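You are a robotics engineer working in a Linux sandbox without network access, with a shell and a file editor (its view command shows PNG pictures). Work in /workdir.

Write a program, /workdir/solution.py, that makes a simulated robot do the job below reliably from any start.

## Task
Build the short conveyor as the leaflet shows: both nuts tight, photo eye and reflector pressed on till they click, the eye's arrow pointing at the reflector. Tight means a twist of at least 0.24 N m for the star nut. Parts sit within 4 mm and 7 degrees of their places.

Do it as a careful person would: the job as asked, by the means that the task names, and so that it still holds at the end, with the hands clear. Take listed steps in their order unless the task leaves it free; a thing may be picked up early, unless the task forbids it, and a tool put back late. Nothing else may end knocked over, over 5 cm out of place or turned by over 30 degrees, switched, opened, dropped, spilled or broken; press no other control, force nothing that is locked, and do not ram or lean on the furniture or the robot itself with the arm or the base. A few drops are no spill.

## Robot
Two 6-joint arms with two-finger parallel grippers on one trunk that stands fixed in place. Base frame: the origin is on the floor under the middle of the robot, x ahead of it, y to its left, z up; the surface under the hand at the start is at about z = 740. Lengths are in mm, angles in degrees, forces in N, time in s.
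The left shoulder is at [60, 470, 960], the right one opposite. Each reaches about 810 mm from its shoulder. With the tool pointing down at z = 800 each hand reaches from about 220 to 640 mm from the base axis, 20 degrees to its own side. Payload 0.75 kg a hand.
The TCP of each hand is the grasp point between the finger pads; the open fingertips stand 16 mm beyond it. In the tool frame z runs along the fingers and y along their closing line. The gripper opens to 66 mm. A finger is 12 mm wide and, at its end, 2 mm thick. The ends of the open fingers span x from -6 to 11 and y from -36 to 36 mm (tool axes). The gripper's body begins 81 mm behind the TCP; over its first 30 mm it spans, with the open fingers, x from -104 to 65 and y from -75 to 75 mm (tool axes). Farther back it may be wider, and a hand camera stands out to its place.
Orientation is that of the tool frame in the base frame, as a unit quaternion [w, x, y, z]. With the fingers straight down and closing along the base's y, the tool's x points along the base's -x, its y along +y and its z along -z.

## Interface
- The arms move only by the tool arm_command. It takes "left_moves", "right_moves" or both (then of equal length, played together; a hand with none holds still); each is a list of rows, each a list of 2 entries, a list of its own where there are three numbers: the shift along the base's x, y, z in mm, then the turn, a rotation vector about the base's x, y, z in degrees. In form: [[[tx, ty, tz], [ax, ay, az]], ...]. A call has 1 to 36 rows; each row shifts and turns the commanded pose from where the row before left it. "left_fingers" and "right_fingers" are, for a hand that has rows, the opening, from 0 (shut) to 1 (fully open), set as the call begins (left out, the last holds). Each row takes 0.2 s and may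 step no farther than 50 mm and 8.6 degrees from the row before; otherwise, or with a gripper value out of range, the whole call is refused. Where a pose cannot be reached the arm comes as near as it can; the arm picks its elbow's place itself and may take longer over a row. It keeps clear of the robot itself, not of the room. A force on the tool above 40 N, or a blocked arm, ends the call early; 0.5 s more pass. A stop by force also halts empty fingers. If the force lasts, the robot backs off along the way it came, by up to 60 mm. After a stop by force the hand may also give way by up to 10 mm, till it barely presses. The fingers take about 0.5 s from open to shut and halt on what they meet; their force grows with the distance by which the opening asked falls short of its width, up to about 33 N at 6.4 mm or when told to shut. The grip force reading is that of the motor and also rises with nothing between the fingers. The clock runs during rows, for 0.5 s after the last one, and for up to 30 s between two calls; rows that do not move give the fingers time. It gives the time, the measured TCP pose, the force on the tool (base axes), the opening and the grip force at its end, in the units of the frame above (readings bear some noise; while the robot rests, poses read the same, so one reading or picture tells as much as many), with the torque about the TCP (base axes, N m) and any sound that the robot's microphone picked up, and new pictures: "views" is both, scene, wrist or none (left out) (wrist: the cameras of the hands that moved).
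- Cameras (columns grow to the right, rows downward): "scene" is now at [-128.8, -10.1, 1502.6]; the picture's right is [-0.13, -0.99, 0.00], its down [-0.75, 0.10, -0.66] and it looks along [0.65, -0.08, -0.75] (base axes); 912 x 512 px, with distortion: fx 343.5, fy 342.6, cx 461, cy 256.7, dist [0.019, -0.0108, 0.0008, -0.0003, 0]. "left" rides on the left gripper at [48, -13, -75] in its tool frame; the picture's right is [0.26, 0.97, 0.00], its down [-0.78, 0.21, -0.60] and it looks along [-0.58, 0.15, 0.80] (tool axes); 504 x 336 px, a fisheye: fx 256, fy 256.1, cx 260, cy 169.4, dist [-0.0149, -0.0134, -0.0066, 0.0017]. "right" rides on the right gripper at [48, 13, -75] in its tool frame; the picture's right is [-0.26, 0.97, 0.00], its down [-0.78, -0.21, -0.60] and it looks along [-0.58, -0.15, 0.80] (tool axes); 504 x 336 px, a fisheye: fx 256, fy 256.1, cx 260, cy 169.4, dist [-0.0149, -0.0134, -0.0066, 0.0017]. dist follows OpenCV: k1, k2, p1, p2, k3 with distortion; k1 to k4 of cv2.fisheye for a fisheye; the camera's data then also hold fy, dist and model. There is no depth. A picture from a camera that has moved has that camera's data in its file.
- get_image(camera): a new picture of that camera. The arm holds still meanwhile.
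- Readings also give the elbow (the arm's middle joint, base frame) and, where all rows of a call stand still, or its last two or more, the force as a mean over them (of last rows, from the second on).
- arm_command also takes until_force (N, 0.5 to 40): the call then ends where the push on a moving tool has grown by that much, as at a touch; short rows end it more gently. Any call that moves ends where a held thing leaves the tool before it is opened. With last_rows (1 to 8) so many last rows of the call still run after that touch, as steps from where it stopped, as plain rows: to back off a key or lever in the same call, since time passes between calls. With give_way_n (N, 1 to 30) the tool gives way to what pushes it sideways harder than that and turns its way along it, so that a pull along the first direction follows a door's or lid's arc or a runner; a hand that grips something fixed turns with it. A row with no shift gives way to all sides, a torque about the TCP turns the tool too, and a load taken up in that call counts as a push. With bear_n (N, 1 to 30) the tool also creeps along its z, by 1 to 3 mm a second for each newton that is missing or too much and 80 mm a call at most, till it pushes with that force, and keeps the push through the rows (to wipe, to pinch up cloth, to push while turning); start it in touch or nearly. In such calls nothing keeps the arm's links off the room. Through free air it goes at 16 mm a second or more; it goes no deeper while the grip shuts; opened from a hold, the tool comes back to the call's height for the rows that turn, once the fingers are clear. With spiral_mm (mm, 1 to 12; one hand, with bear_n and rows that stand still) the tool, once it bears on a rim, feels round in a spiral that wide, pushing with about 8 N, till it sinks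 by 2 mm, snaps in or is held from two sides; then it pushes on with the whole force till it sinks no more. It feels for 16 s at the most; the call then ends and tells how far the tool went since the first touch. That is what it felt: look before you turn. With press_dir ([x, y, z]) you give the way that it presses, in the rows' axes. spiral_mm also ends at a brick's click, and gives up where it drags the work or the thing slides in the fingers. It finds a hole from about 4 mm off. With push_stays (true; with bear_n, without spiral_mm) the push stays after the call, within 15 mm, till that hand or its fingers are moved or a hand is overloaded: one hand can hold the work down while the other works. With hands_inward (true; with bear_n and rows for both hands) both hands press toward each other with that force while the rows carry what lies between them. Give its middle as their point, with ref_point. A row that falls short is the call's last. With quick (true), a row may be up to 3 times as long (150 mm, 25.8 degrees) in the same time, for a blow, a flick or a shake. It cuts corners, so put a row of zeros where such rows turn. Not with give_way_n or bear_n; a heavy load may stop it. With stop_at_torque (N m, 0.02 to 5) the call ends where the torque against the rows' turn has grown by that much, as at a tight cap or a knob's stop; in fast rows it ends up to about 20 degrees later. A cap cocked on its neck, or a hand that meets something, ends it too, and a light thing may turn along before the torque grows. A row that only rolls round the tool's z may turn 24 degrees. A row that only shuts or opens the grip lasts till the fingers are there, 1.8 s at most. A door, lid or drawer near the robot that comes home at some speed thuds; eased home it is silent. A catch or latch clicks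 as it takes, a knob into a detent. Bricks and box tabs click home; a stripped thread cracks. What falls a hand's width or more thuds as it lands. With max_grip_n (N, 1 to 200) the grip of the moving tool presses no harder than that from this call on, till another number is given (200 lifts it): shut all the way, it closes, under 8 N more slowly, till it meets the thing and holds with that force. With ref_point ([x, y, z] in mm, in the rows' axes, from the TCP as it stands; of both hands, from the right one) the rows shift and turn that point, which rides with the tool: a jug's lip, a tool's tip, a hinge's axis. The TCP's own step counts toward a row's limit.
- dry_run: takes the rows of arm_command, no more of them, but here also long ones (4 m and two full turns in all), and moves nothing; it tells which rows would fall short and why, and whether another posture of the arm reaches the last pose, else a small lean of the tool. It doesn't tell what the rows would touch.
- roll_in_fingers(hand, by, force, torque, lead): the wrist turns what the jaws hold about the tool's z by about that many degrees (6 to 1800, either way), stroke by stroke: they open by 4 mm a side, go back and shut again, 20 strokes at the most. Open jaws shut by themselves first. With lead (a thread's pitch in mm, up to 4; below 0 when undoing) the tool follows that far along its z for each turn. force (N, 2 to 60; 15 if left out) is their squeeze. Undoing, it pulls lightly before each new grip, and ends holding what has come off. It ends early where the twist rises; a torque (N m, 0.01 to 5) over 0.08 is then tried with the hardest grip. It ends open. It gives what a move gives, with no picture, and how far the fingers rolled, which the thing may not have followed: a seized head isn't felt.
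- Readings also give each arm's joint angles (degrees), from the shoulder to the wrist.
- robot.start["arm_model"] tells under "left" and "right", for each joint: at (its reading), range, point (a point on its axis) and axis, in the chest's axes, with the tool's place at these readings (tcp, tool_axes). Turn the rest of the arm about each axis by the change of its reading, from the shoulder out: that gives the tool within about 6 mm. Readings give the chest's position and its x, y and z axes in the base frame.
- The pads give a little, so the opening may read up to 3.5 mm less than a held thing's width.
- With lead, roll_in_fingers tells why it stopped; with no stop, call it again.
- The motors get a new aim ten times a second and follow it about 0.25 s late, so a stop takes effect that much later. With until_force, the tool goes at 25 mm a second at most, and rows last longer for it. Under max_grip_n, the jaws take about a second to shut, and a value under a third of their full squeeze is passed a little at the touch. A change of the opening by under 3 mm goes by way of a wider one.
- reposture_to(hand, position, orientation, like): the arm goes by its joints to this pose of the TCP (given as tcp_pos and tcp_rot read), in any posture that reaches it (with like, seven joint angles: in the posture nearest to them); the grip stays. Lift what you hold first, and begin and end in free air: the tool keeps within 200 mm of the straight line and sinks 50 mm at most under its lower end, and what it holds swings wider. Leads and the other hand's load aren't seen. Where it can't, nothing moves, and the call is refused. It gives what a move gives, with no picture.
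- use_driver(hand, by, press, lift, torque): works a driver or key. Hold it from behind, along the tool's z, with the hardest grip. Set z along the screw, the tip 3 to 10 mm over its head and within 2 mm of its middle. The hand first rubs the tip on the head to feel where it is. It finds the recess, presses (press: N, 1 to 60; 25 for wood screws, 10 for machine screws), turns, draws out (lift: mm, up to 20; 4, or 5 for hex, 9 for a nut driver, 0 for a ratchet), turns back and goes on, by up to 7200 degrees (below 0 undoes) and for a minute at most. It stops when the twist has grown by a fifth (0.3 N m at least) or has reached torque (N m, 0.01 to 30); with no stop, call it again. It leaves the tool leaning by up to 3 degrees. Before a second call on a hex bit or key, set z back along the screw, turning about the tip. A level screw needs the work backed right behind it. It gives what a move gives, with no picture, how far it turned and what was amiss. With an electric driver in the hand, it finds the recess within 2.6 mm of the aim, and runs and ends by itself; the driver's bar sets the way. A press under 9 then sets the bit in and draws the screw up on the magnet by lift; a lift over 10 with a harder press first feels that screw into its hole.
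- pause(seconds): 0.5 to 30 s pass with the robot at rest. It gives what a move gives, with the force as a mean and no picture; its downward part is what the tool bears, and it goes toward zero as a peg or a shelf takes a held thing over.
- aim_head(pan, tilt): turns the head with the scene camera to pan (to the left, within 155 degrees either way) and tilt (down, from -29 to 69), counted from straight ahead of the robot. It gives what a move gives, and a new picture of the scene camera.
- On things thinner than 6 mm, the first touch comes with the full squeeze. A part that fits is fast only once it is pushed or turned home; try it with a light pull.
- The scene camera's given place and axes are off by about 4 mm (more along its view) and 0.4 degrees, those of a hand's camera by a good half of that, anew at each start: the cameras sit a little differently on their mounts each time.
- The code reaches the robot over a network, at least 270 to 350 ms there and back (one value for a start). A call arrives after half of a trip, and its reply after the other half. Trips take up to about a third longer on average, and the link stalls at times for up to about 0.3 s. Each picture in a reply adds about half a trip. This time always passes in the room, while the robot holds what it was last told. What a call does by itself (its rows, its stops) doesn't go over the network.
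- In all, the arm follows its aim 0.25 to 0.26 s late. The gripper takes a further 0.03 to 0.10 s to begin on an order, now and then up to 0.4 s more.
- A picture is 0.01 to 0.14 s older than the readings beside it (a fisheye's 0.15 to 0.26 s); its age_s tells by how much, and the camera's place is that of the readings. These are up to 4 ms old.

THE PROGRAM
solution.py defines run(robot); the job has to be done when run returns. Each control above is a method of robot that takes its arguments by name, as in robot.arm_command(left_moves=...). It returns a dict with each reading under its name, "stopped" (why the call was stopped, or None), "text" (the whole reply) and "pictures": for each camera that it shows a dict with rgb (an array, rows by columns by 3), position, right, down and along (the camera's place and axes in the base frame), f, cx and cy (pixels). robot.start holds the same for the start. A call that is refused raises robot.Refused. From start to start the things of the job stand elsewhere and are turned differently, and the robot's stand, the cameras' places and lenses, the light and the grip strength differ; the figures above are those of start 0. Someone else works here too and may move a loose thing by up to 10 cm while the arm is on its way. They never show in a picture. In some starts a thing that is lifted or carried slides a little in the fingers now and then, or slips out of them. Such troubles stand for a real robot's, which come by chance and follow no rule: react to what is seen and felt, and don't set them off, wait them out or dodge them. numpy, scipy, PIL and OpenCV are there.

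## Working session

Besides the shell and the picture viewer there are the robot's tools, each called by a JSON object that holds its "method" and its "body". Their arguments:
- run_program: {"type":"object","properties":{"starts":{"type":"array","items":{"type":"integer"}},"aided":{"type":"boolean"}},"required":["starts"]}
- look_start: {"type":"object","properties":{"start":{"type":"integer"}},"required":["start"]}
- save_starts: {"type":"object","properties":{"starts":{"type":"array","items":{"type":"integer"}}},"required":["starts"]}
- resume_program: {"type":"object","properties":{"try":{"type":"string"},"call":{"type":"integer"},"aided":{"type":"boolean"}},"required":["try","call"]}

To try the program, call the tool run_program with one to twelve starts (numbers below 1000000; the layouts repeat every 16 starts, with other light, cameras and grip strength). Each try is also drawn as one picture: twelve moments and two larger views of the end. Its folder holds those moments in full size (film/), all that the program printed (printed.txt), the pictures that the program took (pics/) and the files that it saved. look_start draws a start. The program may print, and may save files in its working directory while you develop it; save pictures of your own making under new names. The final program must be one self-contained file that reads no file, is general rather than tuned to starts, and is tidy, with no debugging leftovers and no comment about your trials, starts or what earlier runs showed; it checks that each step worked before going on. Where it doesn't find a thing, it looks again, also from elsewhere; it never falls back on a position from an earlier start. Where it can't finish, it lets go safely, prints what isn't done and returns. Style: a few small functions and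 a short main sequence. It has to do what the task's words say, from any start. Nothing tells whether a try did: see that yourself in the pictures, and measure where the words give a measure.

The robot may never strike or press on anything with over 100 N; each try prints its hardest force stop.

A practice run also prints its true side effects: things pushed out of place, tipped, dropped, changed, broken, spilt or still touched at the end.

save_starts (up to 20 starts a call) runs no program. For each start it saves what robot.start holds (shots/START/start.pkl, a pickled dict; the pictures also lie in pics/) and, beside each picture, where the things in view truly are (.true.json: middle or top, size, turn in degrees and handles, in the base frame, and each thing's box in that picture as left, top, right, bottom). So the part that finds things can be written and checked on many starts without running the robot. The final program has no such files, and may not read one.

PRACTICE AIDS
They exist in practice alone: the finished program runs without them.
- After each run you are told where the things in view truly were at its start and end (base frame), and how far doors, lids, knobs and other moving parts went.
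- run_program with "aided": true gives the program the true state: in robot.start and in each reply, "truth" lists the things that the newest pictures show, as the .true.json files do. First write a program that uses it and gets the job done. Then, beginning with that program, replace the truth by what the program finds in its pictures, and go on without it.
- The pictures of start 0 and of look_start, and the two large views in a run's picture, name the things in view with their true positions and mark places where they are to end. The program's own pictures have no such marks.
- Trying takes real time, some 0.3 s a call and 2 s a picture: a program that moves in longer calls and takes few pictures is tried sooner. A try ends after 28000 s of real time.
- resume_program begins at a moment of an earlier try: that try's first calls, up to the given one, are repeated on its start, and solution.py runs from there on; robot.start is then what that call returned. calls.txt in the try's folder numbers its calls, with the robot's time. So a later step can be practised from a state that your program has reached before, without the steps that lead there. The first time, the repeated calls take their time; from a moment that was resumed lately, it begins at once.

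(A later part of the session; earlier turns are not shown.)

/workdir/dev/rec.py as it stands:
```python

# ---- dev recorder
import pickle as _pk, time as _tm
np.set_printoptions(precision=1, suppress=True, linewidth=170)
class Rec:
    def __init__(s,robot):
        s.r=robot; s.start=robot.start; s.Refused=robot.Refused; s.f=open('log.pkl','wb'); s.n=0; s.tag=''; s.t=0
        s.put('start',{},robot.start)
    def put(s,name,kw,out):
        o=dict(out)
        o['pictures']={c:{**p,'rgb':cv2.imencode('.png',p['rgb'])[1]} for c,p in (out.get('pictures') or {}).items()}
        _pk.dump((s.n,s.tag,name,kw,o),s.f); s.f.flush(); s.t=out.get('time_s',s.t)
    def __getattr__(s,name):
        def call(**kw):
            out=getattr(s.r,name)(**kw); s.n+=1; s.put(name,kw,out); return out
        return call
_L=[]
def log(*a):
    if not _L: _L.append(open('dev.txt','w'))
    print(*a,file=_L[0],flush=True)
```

```bash
cd /workdir; ls; wc -l src/*.py dev/*; cat mk.sh; cat src/a_geom.py src/b_shapes.py
```

```text
dev
mk.sh
pics
runs
shots
solution.py
src
start0
     80 src/a_geom.py
    218 src/b_shapes.py
    226 src/c_view.py
    210 src/d_arm.py
     85 src/e_bench.py
    206 src/f_plan.py
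     58 src/g_calib.py
    380 src/h_job.py
     15 src/z_main.py
      0 dev/__pycache__
     47 dev/base.py
     35 dev/cam.py
     50 dev/ds.py
      9 dev/ed.py
    111 dev/edge.py
      3 dev/ev.sh
     13 dev/lay.py
     11 dev/lg.py
     15 dev/mont.py
      2 dev/nut.sh
     28 dev/ov.py
     10 dev/rd.py
     20 dev/rec.py
      1 dev/resume.txt
     15 dev/shapes.py
      3 dev/show.sh
     19 dev/slides.py
     24 dev/sol.py
      8 dev/t1.py
     23 dev/t10.py
     55 dev/t11.py
     18 dev/t12.py
     12 dev/t13.py
      9 dev/t14.py
     10 dev/t15.py
     28 dev/t16.py
     25 dev/t17.py
     27 dev/t18.py
     18 dev/t19.py
     16 dev/t2.py
     12 dev/t20.py
     31 dev/t21.py
     15 dev/t22.py
     10 dev/t23.py
     19 dev/t24.py
     11 dev/t25.py
      9 dev/t26.py
     16 dev/t27.py
     14 dev/t28.py
     15 dev/t3.py
     24 dev/t30.py
     24 dev/t31.py
     21 dev/t32.py
     24 dev/t33.py
     25 dev/t34.py
     23 dev/t35.py
     20 dev/t4.py
     14 dev/t5.py
     13 dev/t6.py
     10 dev/t7.py
     18 dev/t8.py
     41 dev/t9.py
     72 dev/tail.py
     28 dev/x_collect.py
     21 dev/x_drag.py
     15 dev/x_nut.py
   2688 total
#!/bin/bash
cd /workdir
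if [ "$1" = final ]; then cat src/[a-z]_*.py > solution.py; else cat src/[a-z]_*.py dev/rec.py dev/tail.py $1 > solution.py; fi
python3 -c "
import ast;ast.parse(open('solution.py').read())"; python3 -m pyflakes solution.py 2>/dev/null | head; wc -l solution.py
"""Builds the short conveyor of the leaflet with two arms.

The scene camera finds the parts; the hand cameras fit edge models to them for grasping and fitting.
Lengths are in mm and angles in degrees; a pose is a 4 x 4 matrix in the base frame.
"""
import collections
import dataclasses
import functools
import itertools

import cv2
import numpy as np
from scipy.optimize import least_squares
from scipy.spatial import ConvexHull
from scipy.spatial.transform import Rotation

BENCH = 740.0


# ---------------------------------------------------------------- poses

def pose(position=(0, 0, 0), rotation=np.eye(3)):
    matrix = np.eye(4)
    matrix[:3, :3], matrix[:3, 3] = rotation, position
    return matrix


def shift(x=0.0, y=0.0, z=0.0):
    return pose((x, y, z))


def turn(x=0.0, y=0.0, z=0.0):
    return pose(rotation=cv2.Rodrigues(np.radians([x, y, z], dtype=float))[0])


def from_twist(six):
    return shift(*six[:3]) @ turn(*six[3:])


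def twist(matrix):
    return np.r_[matrix[:3, 3], Rotation.from_matrix(matrix[:3, :3]).as_rotvec(degrees=True)]


def inv(matrix):
    return pose(-matrix[:3, :3].T @ matrix[:3, 3], matrix[:3, :3].T)


def apply(matrix, points):
    return np.asarray(points, float) @ matrix[:3, :3].T + matrix[:3, 3]


def step_between(a, b):
    """Shift and turn, in base axes, that lead from pose a to pose b."""
    return twist(pose(b[:3, 3] - a[:3, 3], b[:3, :3] @ a[:3, :3].T))


def stepped(a, six):
    return pose(a[:3, 3] + six[:3], (turn(*six[3:]) @ a)[:3, :3])


def on_bench(x, y, yaw):
    return shift(x, y, BENCH) @ turn(z=yaw)


def heading(vector):
    return np.degrees(np.arctan2(vector[1], vector[0]))


def wrap(angle):
    return (angle + 180) % 360 - 180


def unit(vectors):
    return vectors / (np.linalg.norm(vectors, axis=-1, keepdims=True) + 1e-9)


def first(pair):
    return pair[0]


# ---------------------------------------------------------------- shapes

AMPLE = 20.0  # a gap that needs no closer measure


def box(x0, x1, y0, y1, z0, z1):
    return np.array(list(itertools.product((x0, x1), (y0, y1), (z0, z1))), float)


def post(x, y, radius, z0, z1, sides=12):
    angles = np.arange(sides) * 2 * np.pi / sides
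    return np.array([(x + radius * np.cos(a), y + radius * np.sin(a), z) for z in (z0, z1) for a in angles])


def drum(radius, half_length, sides=24):
    return post(0, 0, radius, -half_length, half_length, sides)[:, [0, 2, 1]]


class Shape:
    """A union of convex solids, with points spread along its edges.

    Edges whose faces meet at a cosine over `crease` count only where they form the outline.
    Marks are polygons drawn on its faces.
    """

    def __init__(self, solids, step=2.0, crease=0.8, lowest=-1e9, marks=()):
        def spread(a, b, left, right):
            count = max(1, round(np.linalg.norm(b - a) / step))
            return [(a + (b - a) * (n + 0.5) / count, unit(b - a), left, right) for n in range(count)]

        self.solids, self.planes, rows = solids, [], []
        for corners in solids:
            hull = ConvexHull(corners)
            self.planes.append(np.unique(hull.equations.round(5), axis=0))
            for face, neighbours in enumerate(hull.neighbors):
                for k, other in enumerate(neighbours):
                    normals = hull.equations[[face, other], :3]
                    if face < other and normals[0] @ normals[1] < 0.9999:
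                        rows += spread(*corners[np.delete(hull.simplices[face], k)], *normals)
        self.faces, self.starts = np.vstack(self.planes), np.cumsum([0] + [len(p) for p in self.planes[:-1]])
        points, along, left, right = np.array(rows).transpose(1, 0, 2)
        out, one, two = (self.distance(points + 0.2 * (a * left + b * right)) < 0
                         for a, b in ((1, 1), (1, -1), (-1, 1)))
        keep = (out == (one ^ two)) & ~(out & one & two) & (points[:, 2] > lowest)
        rows = list(itertools.compress(rows, keep))
        for mark in marks:
            for a, b in zip(mark, np.roll(mark, 1, 0)):
                rows += spread(a, b, np.ones(3), -np.ones(3))
        self.points, self.along, self.left, self.right = np.array(rows).transpose(1, 0, 2)
        self.sharp = (self.left * self.right).sum(1) < crease
        self.corners = np.vstack(solids)
        self.bounds = self.corners.min(0), self.corners.max(0)
        self.radius = np.linalg.norm(self.corners, axis=1).max()

    def distance(self, points):
        return np.maximum.reduceat(self.faces[:, :3] @ points.T + self.faces[:, 3:], self.starts).min(0)

    def nearest(self, points):
        near = ((points > self.bounds[0] - AMPLE) & (points < self.bounds[1] + AMPLE)).all(1)
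        return self.distance(points[near]).min(initial=AMPLE)

    def hides(self, eye, points, margin=-0.05):
        length = np.linalg.norm(points - eye, axis=1)
        rays, hidden = (points - eye) / length[:, None], np.zeros(len(points), bool)
        for planes in self.planes:
            slope = rays @ planes[:, :3].T + 1e-12
            reach = (margin - planes[:, :3] @ eye - planes[:, 3]) / slope
            enter, leave = np.where(slope < 0, reach, 0).max(1), np.where(slope > 0, reach, 1e9).min(1)
            hidden |= (enter < leave) & (enter < length - 0.6)
        return hidden


def gap(body, others):
    """The room between a body, which is a shape with its pose, and other bodies."""
    (shape, place), least = body, AMPLE
    for other, there in others:
        relative = inv(there) @ place
        if np.linalg.norm(relative[:3, 3]) < shape.radius + other.radius:
            least = min(least, other.nearest(apply(relative, shape.points)),
                        shape.nearest(apply(inv(relative), other.points)))
    return least


SLOTS, STOP_SLOT, RAIL, POST = (-114, -38, 38, 114), 156.2, 82, (114, 108)


def frame_solids():
    """The frame's x runs from the blue end to the pick end; its z counts from the bench."""
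    side, x = [box(-175, 175, 86.6, 92, 0, 50)], -175
    for middle, half, floor in [(slot, 5.7, 34) for slot in SLOTS] + [(STOP_SLOT, 4.9, 24)]:
        side += [box(x, middle - half, 72, 92, 0, 50), box(middle - half, middle + half, 72, 92, 0, floor)]
        x = middle + half
    side += [box(x, 175, 72, 92, 0, 50), box(105, 123, 100, 116, 29, 66), box(108.5, 119.5, 105.4, 110.6, 66, 76),
             post(0, RAIL, 3.8, 50, 84, 8), post(-76, RAIL, 3, 50, 60, 8), post(76, RAIL, 3, 50, 60, 8)]
    across = [box(-174.3, -148.4, -72, 72, 29, 57), box(120, 160, -72, 72, 2, 11), box(-169, -132, -72, 72, 2, 12)]
    return across + side + [solid * (1, -1, 1) for solid in side]


def nut_solids():
    outline = [(sx * x, sy * y) for x, y in ((0.9, 17), (3.3, 15.4), (6.6, 11.4)) for sx in (1, -1) for sy in (1, -1)]
    lobes = np.array([(x, y, z) for x, y in outline for z in (9.4, 19.6)])
    return [apply(turn(z=angle), lobes) for angle in (0, 60, 120)] + [post(0, 0, 7, 0, 9.4)]


def fingers(opening, *sections):
    """Both fingers in the tool frame, from the tip back through the sections."""
    finger = np.vstack([box(-0.2, 9.8, 0, 2, 16, 16), *sections]) + (0, opening / 2, 0)
    return [finger, finger * (1, -1, 1)]


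def fingertips(opening):
    section = [(-14.9, 4, -25), (21.6, 4, -25), (-17, 19.8, -25), (17.6, 19.8, -25)]
    return Shape(fingers(opening, section), crease=-2, lowest=-22)


@functools.cache
def jaws(opening):
    sections = box(-6, 6, 0, 2, 16, 16), box(-19, 24, 4, 23, -32, -32), box(-27, 31, 6, 26, -81, -52)
    return Shape(fingers(opening, *sections), step=6)


@functools.cache
def hand(opening):
    body = [box(-35, 35, -75, 75, -140, -81), box(-104, 65, -28, 28, -140, -81), box(38, 58, -26, 26, -90, -69)]
    return Shape(jaws(opening).solids + body, step=6)


TRUNK_FRONT, TRUNK_TOP = 180, 830
SHOULDERS = [post(60, y, radius, TRUNK_TOP, top) for y in (-470, 470) for radius, top in ((135, 842), (85, 1000))]
TRUNK = Shape([box(-100, TRUNK_FRONT, -560, 560, 790, TRUNK_TOP), *SHOULDERS], step=25)


# ---------------------------------------------------------------- the kinds of parts

DOWN = turn(y=180)  # the tool pointing down, its camera looking along x
LEANS = (0, 10, 20, 30, 42, 55)
HALF_TURNS = np.array([turn(), turn(z=180)])
Grip = collections.namedtuple("Grip", "pick hold width opening cost")


def grips(at, width, yaws=(0,), leans=LEANS, aside=0, skews=(0,)):
    """Tool poses in a part's frame, with the middle of the pads at a point or so far aside of it.

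    A skewed pick turns the part as the fingers shut, so the hold differs from it.
    """
    found = []
    for yaw, lean, skew in itertools.product(yaws, sorted({*leans, *(-lean for lean in leans)}), skews):
        pads, tool = shift(*at) @ turn(z=yaw) @ shift(x=-aside * np.sign(lean)), turn(y=-lean) @ DOWN @ shift(z=-9)
        found.append(Grip(pads @ turn(z=skew) @ tool, pads @ tool, width, min(width + 16 + abs(skew), 66),
                          aside / 50 + abs(skew) / 20 + max(-lean, 0) / 15))
    return found


@dataclasses.dataclass(eq=False)
class Kind:
    name: str
    paint: str  # the colour by which it is found
    shape: Shape
    coloured: slice  # the solids that have this colour
    grips: list
    alike: list = tuple(HALF_TURNS)  # turns that leave it as it was
    tumbles: list = ()  # turns that lay it on another side
    raised: float = 0  # by what it lies on
    weight: float = 0.1  # in kg

    def patch(self):
        return Shape(self.shape.solids[self.coloured], step=50)

    def rests(self):
        turns = [turn(), *self.tumbles]
        return [shift(z=self.raised - apply(t, self.shape.corners)[:, 2].min()) @ t for t in turns]

    def tools(self, places, phase):
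        """The tool poses, by turn and grip, that pick or hold it at the places."""
        own = np.array(self.alike)[:, None] @ np.array([getattr(grip, phase) for grip in self.grips])
        return places[..., None, None, :, :] @ own


@dataclasses.dataclass(eq=False)
class Thing:
    kind: Kind
    place: np.ndarray

    @property
    def body(self):
        return self.kind.shape, self.place


STOP_SOLIDS = [np.vstack([box(-10, 10, -70.7, 70.7, 2.7, 57.3), box(-7.3, 7.3, -68, 68, 0, 60)]),
               box(-3.9, 3.9, -85, 85, 0, 24)]
ROLLER_SOLIDS = [np.vstack([drum(24, 68), drum(22, 70.5)]), drum(5, 85, 12)]
BAR_HOLES = [post(x, 0, r, z, z, 16)[:16] for x, r in ((-76, 3.3), (0, 4.5), (76, 3.3)) for z in (0, 26)]
ARROW = np.array([(-6, 5, 38), (6, 5, 38), (0, -6.5, 38)])
ARROW_BASE = np.array([(-3.7, 3.7, 38), (3.7, 3.7, 38)])
REFLECTOR_SOLIDS = [box(-16.8, 16.8, -3.8, 3.8, 15, 43.8), box(-14, 14, -10, 10, 0, 14)]
ROLLS = [half @ turn(y=angle) for half in HALF_TURNS for angle in (0, 12, -12, 23, -23, 30, -30, 36, -36, 42, -42, 48, -48)]
FRAME_GRIPS = [grip for x in (-130, -76, 76, 140, 166) for y in (-RAIL, RAIL)
               for grip in grips((x, y, 40), 20, (0, 180), LEANS[:4])]
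FRAME_GRIPS += [grip for y in (-35, 35) for grip in grips((-161.3, y, 47), 26, (90, 270), LEANS[:5])]

FRAME = Kind("frame", "blue", Shape(frame_solids(), step=4, lowest=3), slice(1), FRAME_GRIPS, [turn()])
STOP = Kind("end stop", "yellow", Shape(STOP_SOLIDS, crease=0.5), slice(2),
            grips((0, 0, 42), 20, [90]) + grips((0, 0, 42), 20, [90], (42, 55), 50, (0, 20, -20, 35, -35)),
            tumbles=[turn(y=90)])
ROLLER = Kind("plain roller", "grey", Shape(ROLLER_SOLIDS, step=3, crease=0.5), slice(1),
              grips((0, 0, 0), 48, [90], LEANS[:5]), ROLLS, raised=5, weight=0.47)
BRAKE = dataclasses.replace(ROLLER, name="brake roller", paint="black")
BAR = Kind("guide bar", "white", Shape([box(-175, 175, -10, 10, 0, 26)], step=3, marks=BAR_HOLES), slice(1), grips((0, 0, 15), 20), tumbles=[turn(x=90)])
NUT = Kind("star nut", "red", Shape(nut_solids(), crease=-2), slice(3), grips((0, 0, 15), 30, [90]),
           [turn(z=angle) for angle in range(0, 360, 60)])
EYE = Kind("photo eye", "teal", Shape([box(-14, 14, -10, 10, 0, 38)], marks=[ARROW]), slice(1),
           grips((0, 0, 25), 20, (0, 180)) + grips((0, 0, 25), 28, (90, 270)), [turn()], [turn(x=90), turn(y=90)])
REFLECTOR = Kind("reflector", "orange", Shape(REFLECTOR_SOLIDS), slice(1),
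                 grips((0, 0, 30), 8) + grips((0, 0, 30), 34, [90]), tumbles=[turn(x=90), turn(y=90)])
KIT = [FRAME, STOP, BAR, BAR, BRAKE, ROLLER, ROLLER, ROLLER, NUT, NUT, EYE, REFLECTOR]

wc: dev/__pycache__: Is a directory
```

```bash
cd /workdir; cat src/c_view.py src/d_arm.py
```

```text
# ---------------------------------------------------------------- pictures

PAINTS = {  # ranges of hue, saturation and value, once the picture is scaled to the bench's green
    "green": ((75, 155), (0.11, 0.36), (0.3, 0.7)),
    "blue": ((195, 235), (0.33, 1), (0.1, 9)),
    "teal": ((156, 192), (0.33, 1), (0.08, 9)),
    "yellow": ((37, 62), (0.5, 1), (0.15, 9)),
    "orange": ((14, 35), (0.62, 1), (0.2, 9)),
    "red": ((-15, 14), (0.4, 1), (0.12, 9)),
    "white": ((-60, 88), (0, 0.24), (0.3, 9)),
    "grey": ((-60, 300), (0, 0.125), (0, 9)),
    "black": ((-60, 300), (0, 0.3), (0, 0.24)),
}


def camera_pose(picture):
    axes = np.array([picture["right"], picture["down"], picture["along"]]).T
    return pose(picture["position"], Rotation.from_matrix(axes).as_matrix())


def sample(image, uv, method=cv2.INTER_LINEAR):
    return cv2.remap(image, uv.astype(np.float32), None, method)


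class View:
    """A picture, its camera's pose, and the shapes (with their poses) that may stand in its way."""

    def __init__(self, picture, camera, blockers=()):
        self.picture, self.camera, self.blockers = picture, camera, list(blockers)
        self.rgb, self.masks = picture["rgb"].astype(np.float32), {}
        self.is_scene = picture["model"] != "fisheye"

    def project(self, points):
        x, y, z = np.moveaxis(apply(inv(self.camera), points), -1, 0)
        k = self.picture["dist"]
        if not self.is_scene:
            radius = np.hypot(x, y) + 1e-9
            angle = np.minimum(np.arctan2(radius, z), 1.4)
            scale = angle * np.polyval([k[3], k[2], k[1], k[0], 1], angle ** 2) / radius
            u, v = x * scale, y * scale
        else:
            x, y = x / np.maximum(z, 1), y / np.maximum(z, 1)
            r2 = np.minimum(x * x + y * y, 3)
            scale = np.polyval([k[4], k[1], k[0], 1], r2)
            u = x * scale + 2 * k[2] * x * y + k[3] * (r2 + 2 * x * x)
            v = y * scale + 2 * k[3] * x * y + k[2] * (r2 + 2 * y * y)
        return np.stack([self.picture["f"] * u + self.picture["cx"], self.picture["fy"] * v + self.picture["cy"]], -1)

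    def shows(self, points):
        """Which of the points lie in the picture, with nothing known before them."""
        uv, (height, width) = self.project(points), self.rgb.shape[:2]
        seen = ((uv > 3) & (uv < (width - 4, height - 4))).all(1)
        if not self.is_scene:
            seen &= np.hypot(*(uv - (self.picture["cx"], self.picture["cy"])).T) < 250
        for shape, place in self.blockers:
            back = inv(place)
            seen[seen] = ~shape.hides(apply(back, self.camera[:3, 3]), apply(back, points[seen]), margin=1.0)
        return seen

    def edges(self, shape, place):
        """The shape's visible edge points, their pixels, the edges' normals there, and their directions."""
        eye = apply(inv(place), self.camera[:3, 3])
        rays = eye - shape.points
        seen = shape.sharp | (((rays * shape.left).sum(1) > 0) ^ ((rays * shape.right).sum(1) > 0))
        seen[seen] = self.shows(apply(place, shape.points[seen]))
        seen[seen] = ~shape.hides(eye, shape.points[seen])
        points = shape.points[seen]
        uv = self.project(apply(place, points))
        along = unit(self.project(apply(place, points + 0.1 * shape.along[seen])) - uv)
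        return points, uv, along[:, ::-1] * (-1, 1), shape.along[seen]

    def slopes(self, place, points, uv, normals):
        """How far edge points move along their normals as their shape shifts or turns about each axis."""
        return np.array([((self.project(apply(stepped(place, 0.01 * axis), points)) - uv) * normals).sum(1)
                         for axis in np.eye(6)]).T / 0.01

    def doubt(self, shape, place, point):
        """How far off a point of the shape would be after a fit from here, with edges a pixel off."""
        slopes = self.slopes(place, *self.edges(shape, place)[:3])
        lever = np.c_[np.eye(3), np.radians(np.cross(place[:3, :3] @ point, np.eye(3)))]
        return np.sqrt(np.trace(lever @ np.linalg.inv(slopes.T @ slopes + 0.01 * np.eye(6)) @ lever.T))

    def nearest_edges(self, uv, normals, reach):
        """Offsets along the normals to the likeliest edge within reach, and how clear that edge is."""
        steps = np.arange(-reach - 0.5, reach + 0.6, 0.5)
        lines = uv[:, None] + steps[:, None] * normals[:, None]
        beside = (normals[:, ::-1] * (1, -1))[:, None]
        profile = sum(sample(self.rgb, lines + k * beside, cv2.INTER_CUBIC) for k in (-1, 0, 1)) / 3
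        slope, steps = np.linalg.norm(profile[:, 2:] - profile[:, :-2], axis=2), steps[2:-2]
        before, at, after = slope[:, :-2], slope[:, 1:-1], slope[:, 2:]
        peaks = at * ((at >= before) & (at >= after) & (at > 4))
        best = np.arange(len(uv)), np.argmax(np.sqrt(peaks) * np.exp(-1.4 * (steps / reach) ** 2), axis=1)
        fine = 0.25 * (before - after)[best] / np.minimum((before - 2 * at + after)[best], -1e-6)
        return steps[best[1]] + fine.clip(-1, 1), np.minimum(peaks[best] / 30, 1)

    def fit(self, shape, place, spread, reaches=(6, 4, 3, 2, 2)):
        """Moves the shape onto the picture's edges; spread tells how far off the place may be, axis by axis.

        Gives the share of its edge points that were found, in which rare directions count more, and the new place.
        """
        prior, start = 10 / np.array(spread, float) ** 2, place
        for reach in reaches:
            points, uv, normals, along = self.edges(shape, place)
            if len(points) < 12:
                return 0.0, start
            offsets, clear = self.nearest_edges(uv, normals, reach)
            slopes = self.slopes(place, points, uv, normals)
            step, back = np.zeros(6), step_between(place, start)
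            for scale in (reach, reach / 2, reach / 4, reach / 5):
                weighted = slopes.T * clear / (1 + ((offsets - slopes @ step) / scale) ** 2)
                step = np.linalg.solve(weighted @ slopes + np.diag(prior), weighted @ offsets + prior * back)
            place = stepped(place, step)
        axis = np.abs(along).argmax(1)
        found = (np.abs(offsets - slopes @ step) < 0.7) & (clear > 0)
        return np.average(found, weights=np.bincount(axis)[axis] ** -0.5), place

    def aligned(self, shape, place):
        """The place that suits the picture's edges best if the camera's axes are off by some degrees."""
        points, _, normals, _ = self.edges(shape, place)
        smooth = cv2.GaussianBlur(self.rgb, (0, 0), 1.5)
        gradient = (cv2.Sobel(smooth, -1, 1, 0) + 1j * cv2.Sobel(smooth, -1, 0, 1)) / 8
        field = (gradient ** 2).sum(2) / ((np.abs(gradient) ** 2).sum(2) + 30)
        points, wanted = points[::2], (normals[::2] @ (1, -1j)) ** 2

        def agreement(trial):
            u, v = self.project(apply(trial, points)).round().astype(int).T
            return (field[v.clip(0, field.shape[0] - 1), u.clip(0, field.shape[1] - 1)] * wanted).real.sum()

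        swings = itertools.product(np.arange(-8, 8.1, 0.6), np.arange(-8, 8.1, 0.6), range(-4, 5, 2))
        return max((self.camera @ turn(*swing) @ inv(self.camera) @ place for swing in swings), key=agreement)

    def hsv(self):
        pixels = cv2.blur(self.rgb, (5, 5)).reshape(-1, 3)
        greenness = pixels[:, 1] / (pixels[:, [0, 2]].max(1) + 25)
        bench = np.median(pixels[greenness >= np.percentile(greenness, 90)], axis=0)
        hsv = cv2.cvtColor(self.rgb / bench * np.float32([0.415, 0.5, 0.405]), cv2.COLOR_RGB2HSV)
        hsv[..., 0] = (hsv[..., 0] + 60) % 360 - 60
        return hsv

    def painted(self, paint):
        if paint not in self.masks:
            mask = cv2.inRange(self.hsv, *np.array(PAINTS[paint], float).T) > 0
            if paint == "grey":
                mask |= (self.hsv[..., 2] < 0.2) | (np.abs(self.hsv[..., 0] - 225) < 40) & (self.hsv[..., 1] < 0.28)
            if paint == "white":
                mask |= (self.hsv[..., 2] > 0.72) & (self.hsv[..., 1] < 0.24)
            self.masks[paint] = mask.astype(np.float32)
        return self.masks[paint]

    def covered(self, things):
        """A mask of the pixels that the shapes, with their poses, cover."""
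        mask = np.zeros(self.rgb.shape[:2], np.uint8)
        for shape, place in things:
            for solid in shape.solids:
                points = np.vstack([solid, *((np.roll(solid, k, 0) + solid) / 2 for k in (1, 2, 4))])
                points = apply(place, points)
                points = points[(points - self.camera[:3, 3]) @ self.camera[:3, 2] > 0]
                if len(points) > 2:
                    cv2.fillConvexPoly(mask, cv2.convexHull(self.project(points).round().astype(np.int32)), 1)
        return mask

    def open(self):
        """A mask of the pixels in which the bench and what is sought on it may show."""
        mask = 1 - cv2.dilate(self.covered(self.blockers), np.ones((3, 3)))
        if not self.is_scene:
            mask &= cv2.circle(mask * 0, (int(self.picture["cx"]), int(self.picture["cy"])), 255, 1, -1)
        return mask.astype(np.float32)

    def leave_out(self, bodies):
        self.open = self.open * (1 - self.covered(bodies))
        self.blockers += bodies

    def brightness(self, points):
        return sample(self.rgb, self.project(points)[None]).mean()

    def coloured(self, kind, place):
        """The share of the kind's patch that shows its colour."""
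        patch = self.covered([(kind.patch, place)]) * self.open
        return (patch * self.painted(kind.paint)).sum() / (patch.sum() + 10)

    def match(self, kind, centre, radius, rest, yaws):
        """The (score, place) near the centre at which the kind's patch covers its colour best."""
        patch, eye = apply(rest, kind.patch.corners), self.camera[:3, 3]
        size, level = np.linalg.norm(patch[:, :2], axis=1).max(), BENCH + patch[:, 2].mean()
        cell = max(0.7 * np.linalg.norm(eye - (*centre, level)) / self.picture["f"], size / 45, radius / 60)
        half, span = int((size + 45) / cell), int(radius / cell)
        steps = np.arange(-half - span, half + span + 1) * cell
        uv = self.project(np.stack(np.broadcast_arrays(centre[0] + steps, centre[1] + steps[:, None], level), -1))
        seen, colour = sample(self.open, uv), sample(self.painted(kind.paint) * self.open, uv)
        best = 0.0, on_bench(*centre, 0) @ rest
        for yaw in yaws if colour.sum() * cell ** 2 > 100 else ():
            inside = np.zeros((2 * half + 1,) * 2, np.float32)
            for solid in kind.patch.solids:
                rays = apply(on_bench(*centre, yaw) @ rest, solid) - eye
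                flat = (eye[:2] + rays[:, :2] * (level - eye[2]) / rays[:, 2:] - centre) / cell + half
                cv2.fillConvexPoly(inside, cv2.convexHull(np.int32(flat * 16)), 1, shift=4)
            ring = cv2.dilate(inside, np.ones((7, 7))) - inside
            hit, area, spill = (cv2.matchTemplate(image, template, cv2.TM_CCORR)
                                for image, template in ((colour, inside), (seen, inside), (colour, ring)))
            _, score, _, at = cv2.minMaxLoc(hit / (0.85 * area + spill + 0.15 * inside.sum()))
            best = max(best, (score, on_bench(*(centre + (np.array(at) - span) * cell), yaw) @ rest), key=first)
        return best

    def find(self, kind, centre, radius):
        """The (score, place) of a part of this kind within the radius of the centre, upright or not."""
        step, best = 20 if kind.shape.radius < 60 else 9, (0.0, None)
        for tumbled, rest in enumerate(kind.rests()):
            _, place = self.match(kind, centre, radius, rest, range(0, 360 if kind is FRAME else 180, step))
            yaws = heading((place @ inv(rest))[:3, 0]) + np.linspace(-0.6, 0.6, 7) * step
            score, place = self.match(kind, place[:2, 3], 12, rest, yaws)
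            best = max(best, (score - 0.06 * bool(tumbled), place), key=first)
        return best

    def settle(self, kind, place):
        """The (score, place) with the best fit to the edges, of those that the kind's colour can't tell apart."""
        middle = apply(place, kind.patch.corners.mean(0))
        halves = HALF_TURNS[:2 if kind in (FRAME, EYE) or place[2, 2] < 0.5 else 1]
        away = unit((middle - self.camera[:3, 3]) * (1, 1, 0))
        starts = [shift(*(middle + step * away)) @ half @ shift(*-middle) @ place
                  for half in halves for step in (0, -7, -14, 7)]
        fits = [self.fit(kind.shape, start, (5, 5, 1, 0.3, 0.3, 5), (6, 4, 3, 2, 2)[self.is_scene:]) for start in starts]
        return max(((score * self.coloured(kind, place), place) for score, place in fits), key=first)


# ---------------------------------------------------------------- arms

JOINTS = [0, 1, 3, 4, 5, 6]
WRIST, STRAIGHT = 200, 606  # from the TCP back to the wrist, and from there to the shoulder at most
HAND_CORNERS = np.vstack([box(-104, 65, -28, 28, -81, -81), box(-35, 35, -75, 75, -81, -81),
                          box(58, 58, -26, 26, -69, -69)])[::2]
HARD = 10.0  # the cost from which a pose is out of the question
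PLAY = np.array([0.17, 0.62, 0.33, 0.11, 0.19, 0.15])  # how far friction lets each joint trail its command
MORE_PLAY, SAG = np.array([[0, 0.6, 0.1, 0, 0, 0], [0, 1.3, 0.4, 0, 0, 0]]) / 500  # for each mm of reach


class Trouble(Exception):
    """A step went wrong; a new look may mend it."""


class Arm:
    """Kinematics of one arm, with the joint and camera offsets that calibration finds."""

    def __init__(self, name, start):
        model, chest = start["arm_model"][name], np.array(start["chest position"])
        self.name = name
        self.at = np.array(model["at"])[JOINTS]
        self.axes = unit(np.array(model["axis"])[JOINTS])
        self.points = np.array(model["point"])[JOINTS] + chest
        self.home = pose(model["tcp"] + chest, Rotation.from_matrix(np.array(model["tool_axes"]).T).as_matrix())
        self.shoulder, self.side = self.points[1], np.sign(self.points[1, 1])
        self.parking = shift(200, 564 * self.side, 1050) @ turn(z=20 * self.side) @ DOWN
        self.offsets, self.slack = np.zeros(6), np.zeros(6)
        self.read(start)
        self.mount = inv(self.tool) @ camera_pose(start["pictures"][name])

    def read(self, reply):
        w, x, y, z = reply[self.name + "_tcp_rot"]
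        tcp = pose(reply[self.name + "_tcp_pos"], Rotation.from_quat([x, y, z, w]).as_matrix())
        self.joints = self.inverse(tcp, np.array(reply[self.name + "_joint angles"])[JOINTS])
        self.width = reply[self.name + "_gripper_width"]

    @property
    def rolled(self):
        """How far the last joint has turned the tool about its z."""
        return -self.side * self.joints[5]

    @property
    def tool(self):
        return self.forward(self.joints + self.offsets)

    def forward(self, joints, jacobian=False):
        moved, columns = np.eye(4), []
        for angle, axis, point in zip(joints - self.at, self.axes, self.points):
            columns.append((moved[:3, :3] @ axis, apply(moved, point)))
            moved = moved @ shift(*point) @ turn(*(axis * angle)) @ shift(*-point)
        tool = moved @ self.home
        if not jacobian:
            return tool
        return tool, np.array([np.r_[np.radians(np.cross(a, tool[:3, 3] - p)), a] for a, p in columns]).T

    def inverse(self, tool, guess=None):
        if guess is None:
            base = heading(tool[:3, 3] - WRIST * tool[:3, 2] - self.shoulder)
            mirror = np.sign(self.axes[0, 2])
            guess = [mirror * base, 30, 70, 0, 80, mirror * (base - heading(tool[:3, 1]) + 90)]
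        joints = np.array(guess, float)
        for _ in range(25):
            now, jacobian = self.forward(joints, True)
            step = np.linalg.solve(jacobian.T @ jacobian + 1e-3 * np.eye(6), jacobian.T @ step_between(now, tool))
            joints += step * min(1, 20 / (np.abs(step).max() + 1e-9))
            if np.abs(step).max() < 0.002:
                break
        return wrap(joints)

    def strain(self, tools, weight=0.0):
        """How ill each of the tool poses suits the arm with a load; from HARD on it is out of reach."""
        def angle(a, b):
            return np.degrees(np.arccos(np.clip((a * b).sum(-1), -1, 1)))

        along, up = tools[..., :3, 2], np.array([0, 0, 1.0])
        reach = tools[..., :3, 3] - WRIST * along - self.shoulder
        stretch, out, side = np.linalg.norm(reach, axis=-1), unit(reach), unit(np.cross(up, reach))
        fold = np.arccos(np.minimum(stretch / STRAIGHT, 1))
        forearm = out * np.cos(fold)[..., None] + np.cross(side, out) * np.sin(fold)[..., None]
        hinge, bend = unit(np.cross(forearm, along)), angle(forearm, along)
        roll, shoulder = angle(hinge, tools[..., :3, 1]), angle(out, up) - np.degrees(fold) - 11
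        torque = (1.1 * np.linalg.norm(reach[..., :2], axis=-1)
                  + (0.25 + weight) * np.linalg.norm((tools[..., :3, 3] - self.shoulder)[..., :2], axis=-1))
        corners = HAND_CORNERS @ np.swapaxes(tools[..., :3, :3], -1, -2) + tools[..., None, :3, 3]
        off_trunk = np.maximum(corners[..., 0] - TRUNK_FRONT, corners[..., 2] - TRUNK_TOP).min(-1)
        excess = [(torque - 960) / 24, (stretch - 520) / 24, (260 - stretch) / 15, (shoulder - 62) / 2.5,
                  (22 - bend) / 4, (bend - 112) / 4, (angle(hinge, side) - 60) / 8, (roll - 150) / 6,
                  angle(along, -up) / 30, (angle(along, -up) - 56) / 2, (28 - off_trunk) / 5]
        return (np.maximum(excess, 0) ** 2).sum(0) + roll / 300

    def way(self, a, b, step=25):
        """The poses that the tool passes between two poses."""
        begin, end = self.inverse(a), self.inverse(b)
        count = 2 + int(max(np.linalg.norm((b - a)[:3, 3]) / step, np.abs(end - begin)[[0, 3, 4, 5]].sum() / 7))
        return [pose(position, self.forward(joints)[:3, :3])
                for position, joints in zip(np.linspace(a[:3, 3], b[:3, 3], count), np.linspace(begin, end, count))]

    def softness(self, joints):
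        """How far the joints sag below their commands, and how far friction lets them trail."""
        out = np.linalg.norm((self.forward(joints)[:3, 3] - self.shoulder)[:2])
        return SAG * out, PLAY + MORE_PLAY * out

    def commands(self, goals=(), speed=30):
        """Commanded poses, one for each row, that lead the soft joints through the goals."""
        def command(joints):
            sag, play = self.softness(joints)
            return self.forward(joints - sag + slack * play)

        slack, turned = self.slack, self.joints
        path = [command(self.joints)]
        for a, b in zip([self.tool, *goals], goals):
            for tool in self.way(a, b, speed)[1:]:
                aim = self.inverse(tool) - self.offsets
                moving = np.abs(aim - turned) > 0.05
                slack, turned = np.where(moving, np.sign(aim - turned), slack), np.where(moving, aim, turned)
                step = step_between(path[-1], command(aim))
                rows = 1 + int(max(np.linalg.norm(step[:3]) / (speed + 12), np.linalg.norm(step[3:]) / 8.4))
                path += [stepped(path[-1], step * (row + 1) / rows) for row in range(rows)]
        return path

    def took(self, command, before):
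        """Notes where in its play each joint stands after a move."""
        sag, play = self.softness(self.joints)
        slack = np.clip((wrap(self.inverse(command) - self.joints) + sag) / play, -1, 1)
        self.slack = np.where(np.abs(self.joints - before) > 0.25, (slack + np.sign(slack)) / 2, slack)


class Hands:
    """Sends moves to the robot and keeps the arms' readings."""

    def __init__(self, robot):
        self.robot, self.reply, self.last_picture, self.sounds = robot, robot.start, {}, ""
        self.left, self.right = self.arms = [Arm(name, robot.start) for name in ("left", "right")]

    def note(self, reply):
        self.reply = reply
        self.sounds += str(reply.get("heard", ""))
        for arm in self.arms:
            arm.read(reply)
        return reply

    @property
    def clicked(self):
        """Whether a catch was heard to take, and not to come apart again."""
        return max(self.sounds.rfind("snap"), self.sounds.rfind("click")) > self.sounds.rfind("pop")

    def send(self, paths, fingers=None, still=0, **options):
        """Plays a path of commanded poses for each arm."""
        steps = {arm: [step_between(a, b) for a, b in zip(path, path[1:])] for arm, path in paths.items()}
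        count, before = max(map(len, steps.values())) + still, {arm: arm.joints for arm in paths}
        for begin in range(0, count, 36):
            for arm, rows in steps.items():
                rows = (rows + [np.zeros(6)] * count)[begin:min(begin + 36, count)]
                options[arm.name + "_moves"] = [[row[:3].tolist(), row[3:].tolist()] for row in rows]
                if fingers is not None:
                    options[arm.name + "_fingers"] = float(np.clip(fingers / 66, 0, 1))
            stopped = self.note(self.robot.arm_command(**options))["stopped"]
            if stopped:
                break
        for arm, path in paths.items():
            if not stopped:
                arm.took(arm.forward(arm.joints) if "bear_n" in options else path[-1], before[arm])
            elif "until_force" not in options:
                arm.slack = np.zeros(6)
        if stopped and ("left the tool" in stopped or not {"bear_n", "until_force", "stop_at_torque"} & set(options)):
            raise Trouble(stopped)
        return self.reply

    def move(self, arm, *goals, speed=30, **options):
        return self.send({arm: arm.commands(goals, speed)}, **options)

    def reach(self, arm, goal, within=1.0, speed=15, **options):
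        """Moves to the goal and makes up for what the soft joints leave over."""
        for _ in range(4):
            self.move(arm, goal, speed=speed, **options)
            if np.linalg.norm(step_between(arm.tool, goal) * (1, 1, 0.4, 2, 2, 2)) < within:
                break

    def rest(self, arms, rows, **options):
        return self.send({arm: arm.commands() for arm in arms}, still=rows, **options)

    def centre(self, arm, **options):
        """Sets each joint's command to the middle of its play, where friction holds it both ways."""
        before, arm.slack = arm.commands(), np.zeros(6)
        self.send({arm: before + arm.commands()}, **options)

    def roll(self, arm, angle, step=8.4, **options):
        """Turns a centred tool by its last joint alone."""
        arm.slack = np.zeros(6)
        axis, angles = arm.commands()[0], np.linspace(0, angle, 2 + int(abs(angle) / step))
        return self.send({arm: [axis @ turn(z=each) for each in angles]}, **options)

    def relax(self, arm):
        """Takes the push off a hand: a move that stops at once sets its command to where it stands."""
        back = unit(np.array(self.reply[arm.name + "_wrist_force"]) + (0, 0, 0.1))
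        self.send({arm: [shift(*back * way) @ arm.tool for way in (0, 4, 8, 12)]}, until_force=0.5)

    def press(self, arm, force, *goals, **options):
        """Bears down for a moment; gives the reply to that."""
        reply = self.send({arm: arm.commands(goals)}, still=4, bear_n=force, press_dir=[0, 0, -1], **options)
        if not reply["stopped"]:
            self.relax(arm)
        return reply

    def picture(self, arm):
        self.last_picture[arm] = self.rest([arm], 1, views="wrist")["pictures"][arm.name]
        return self.last_picture[arm]
```

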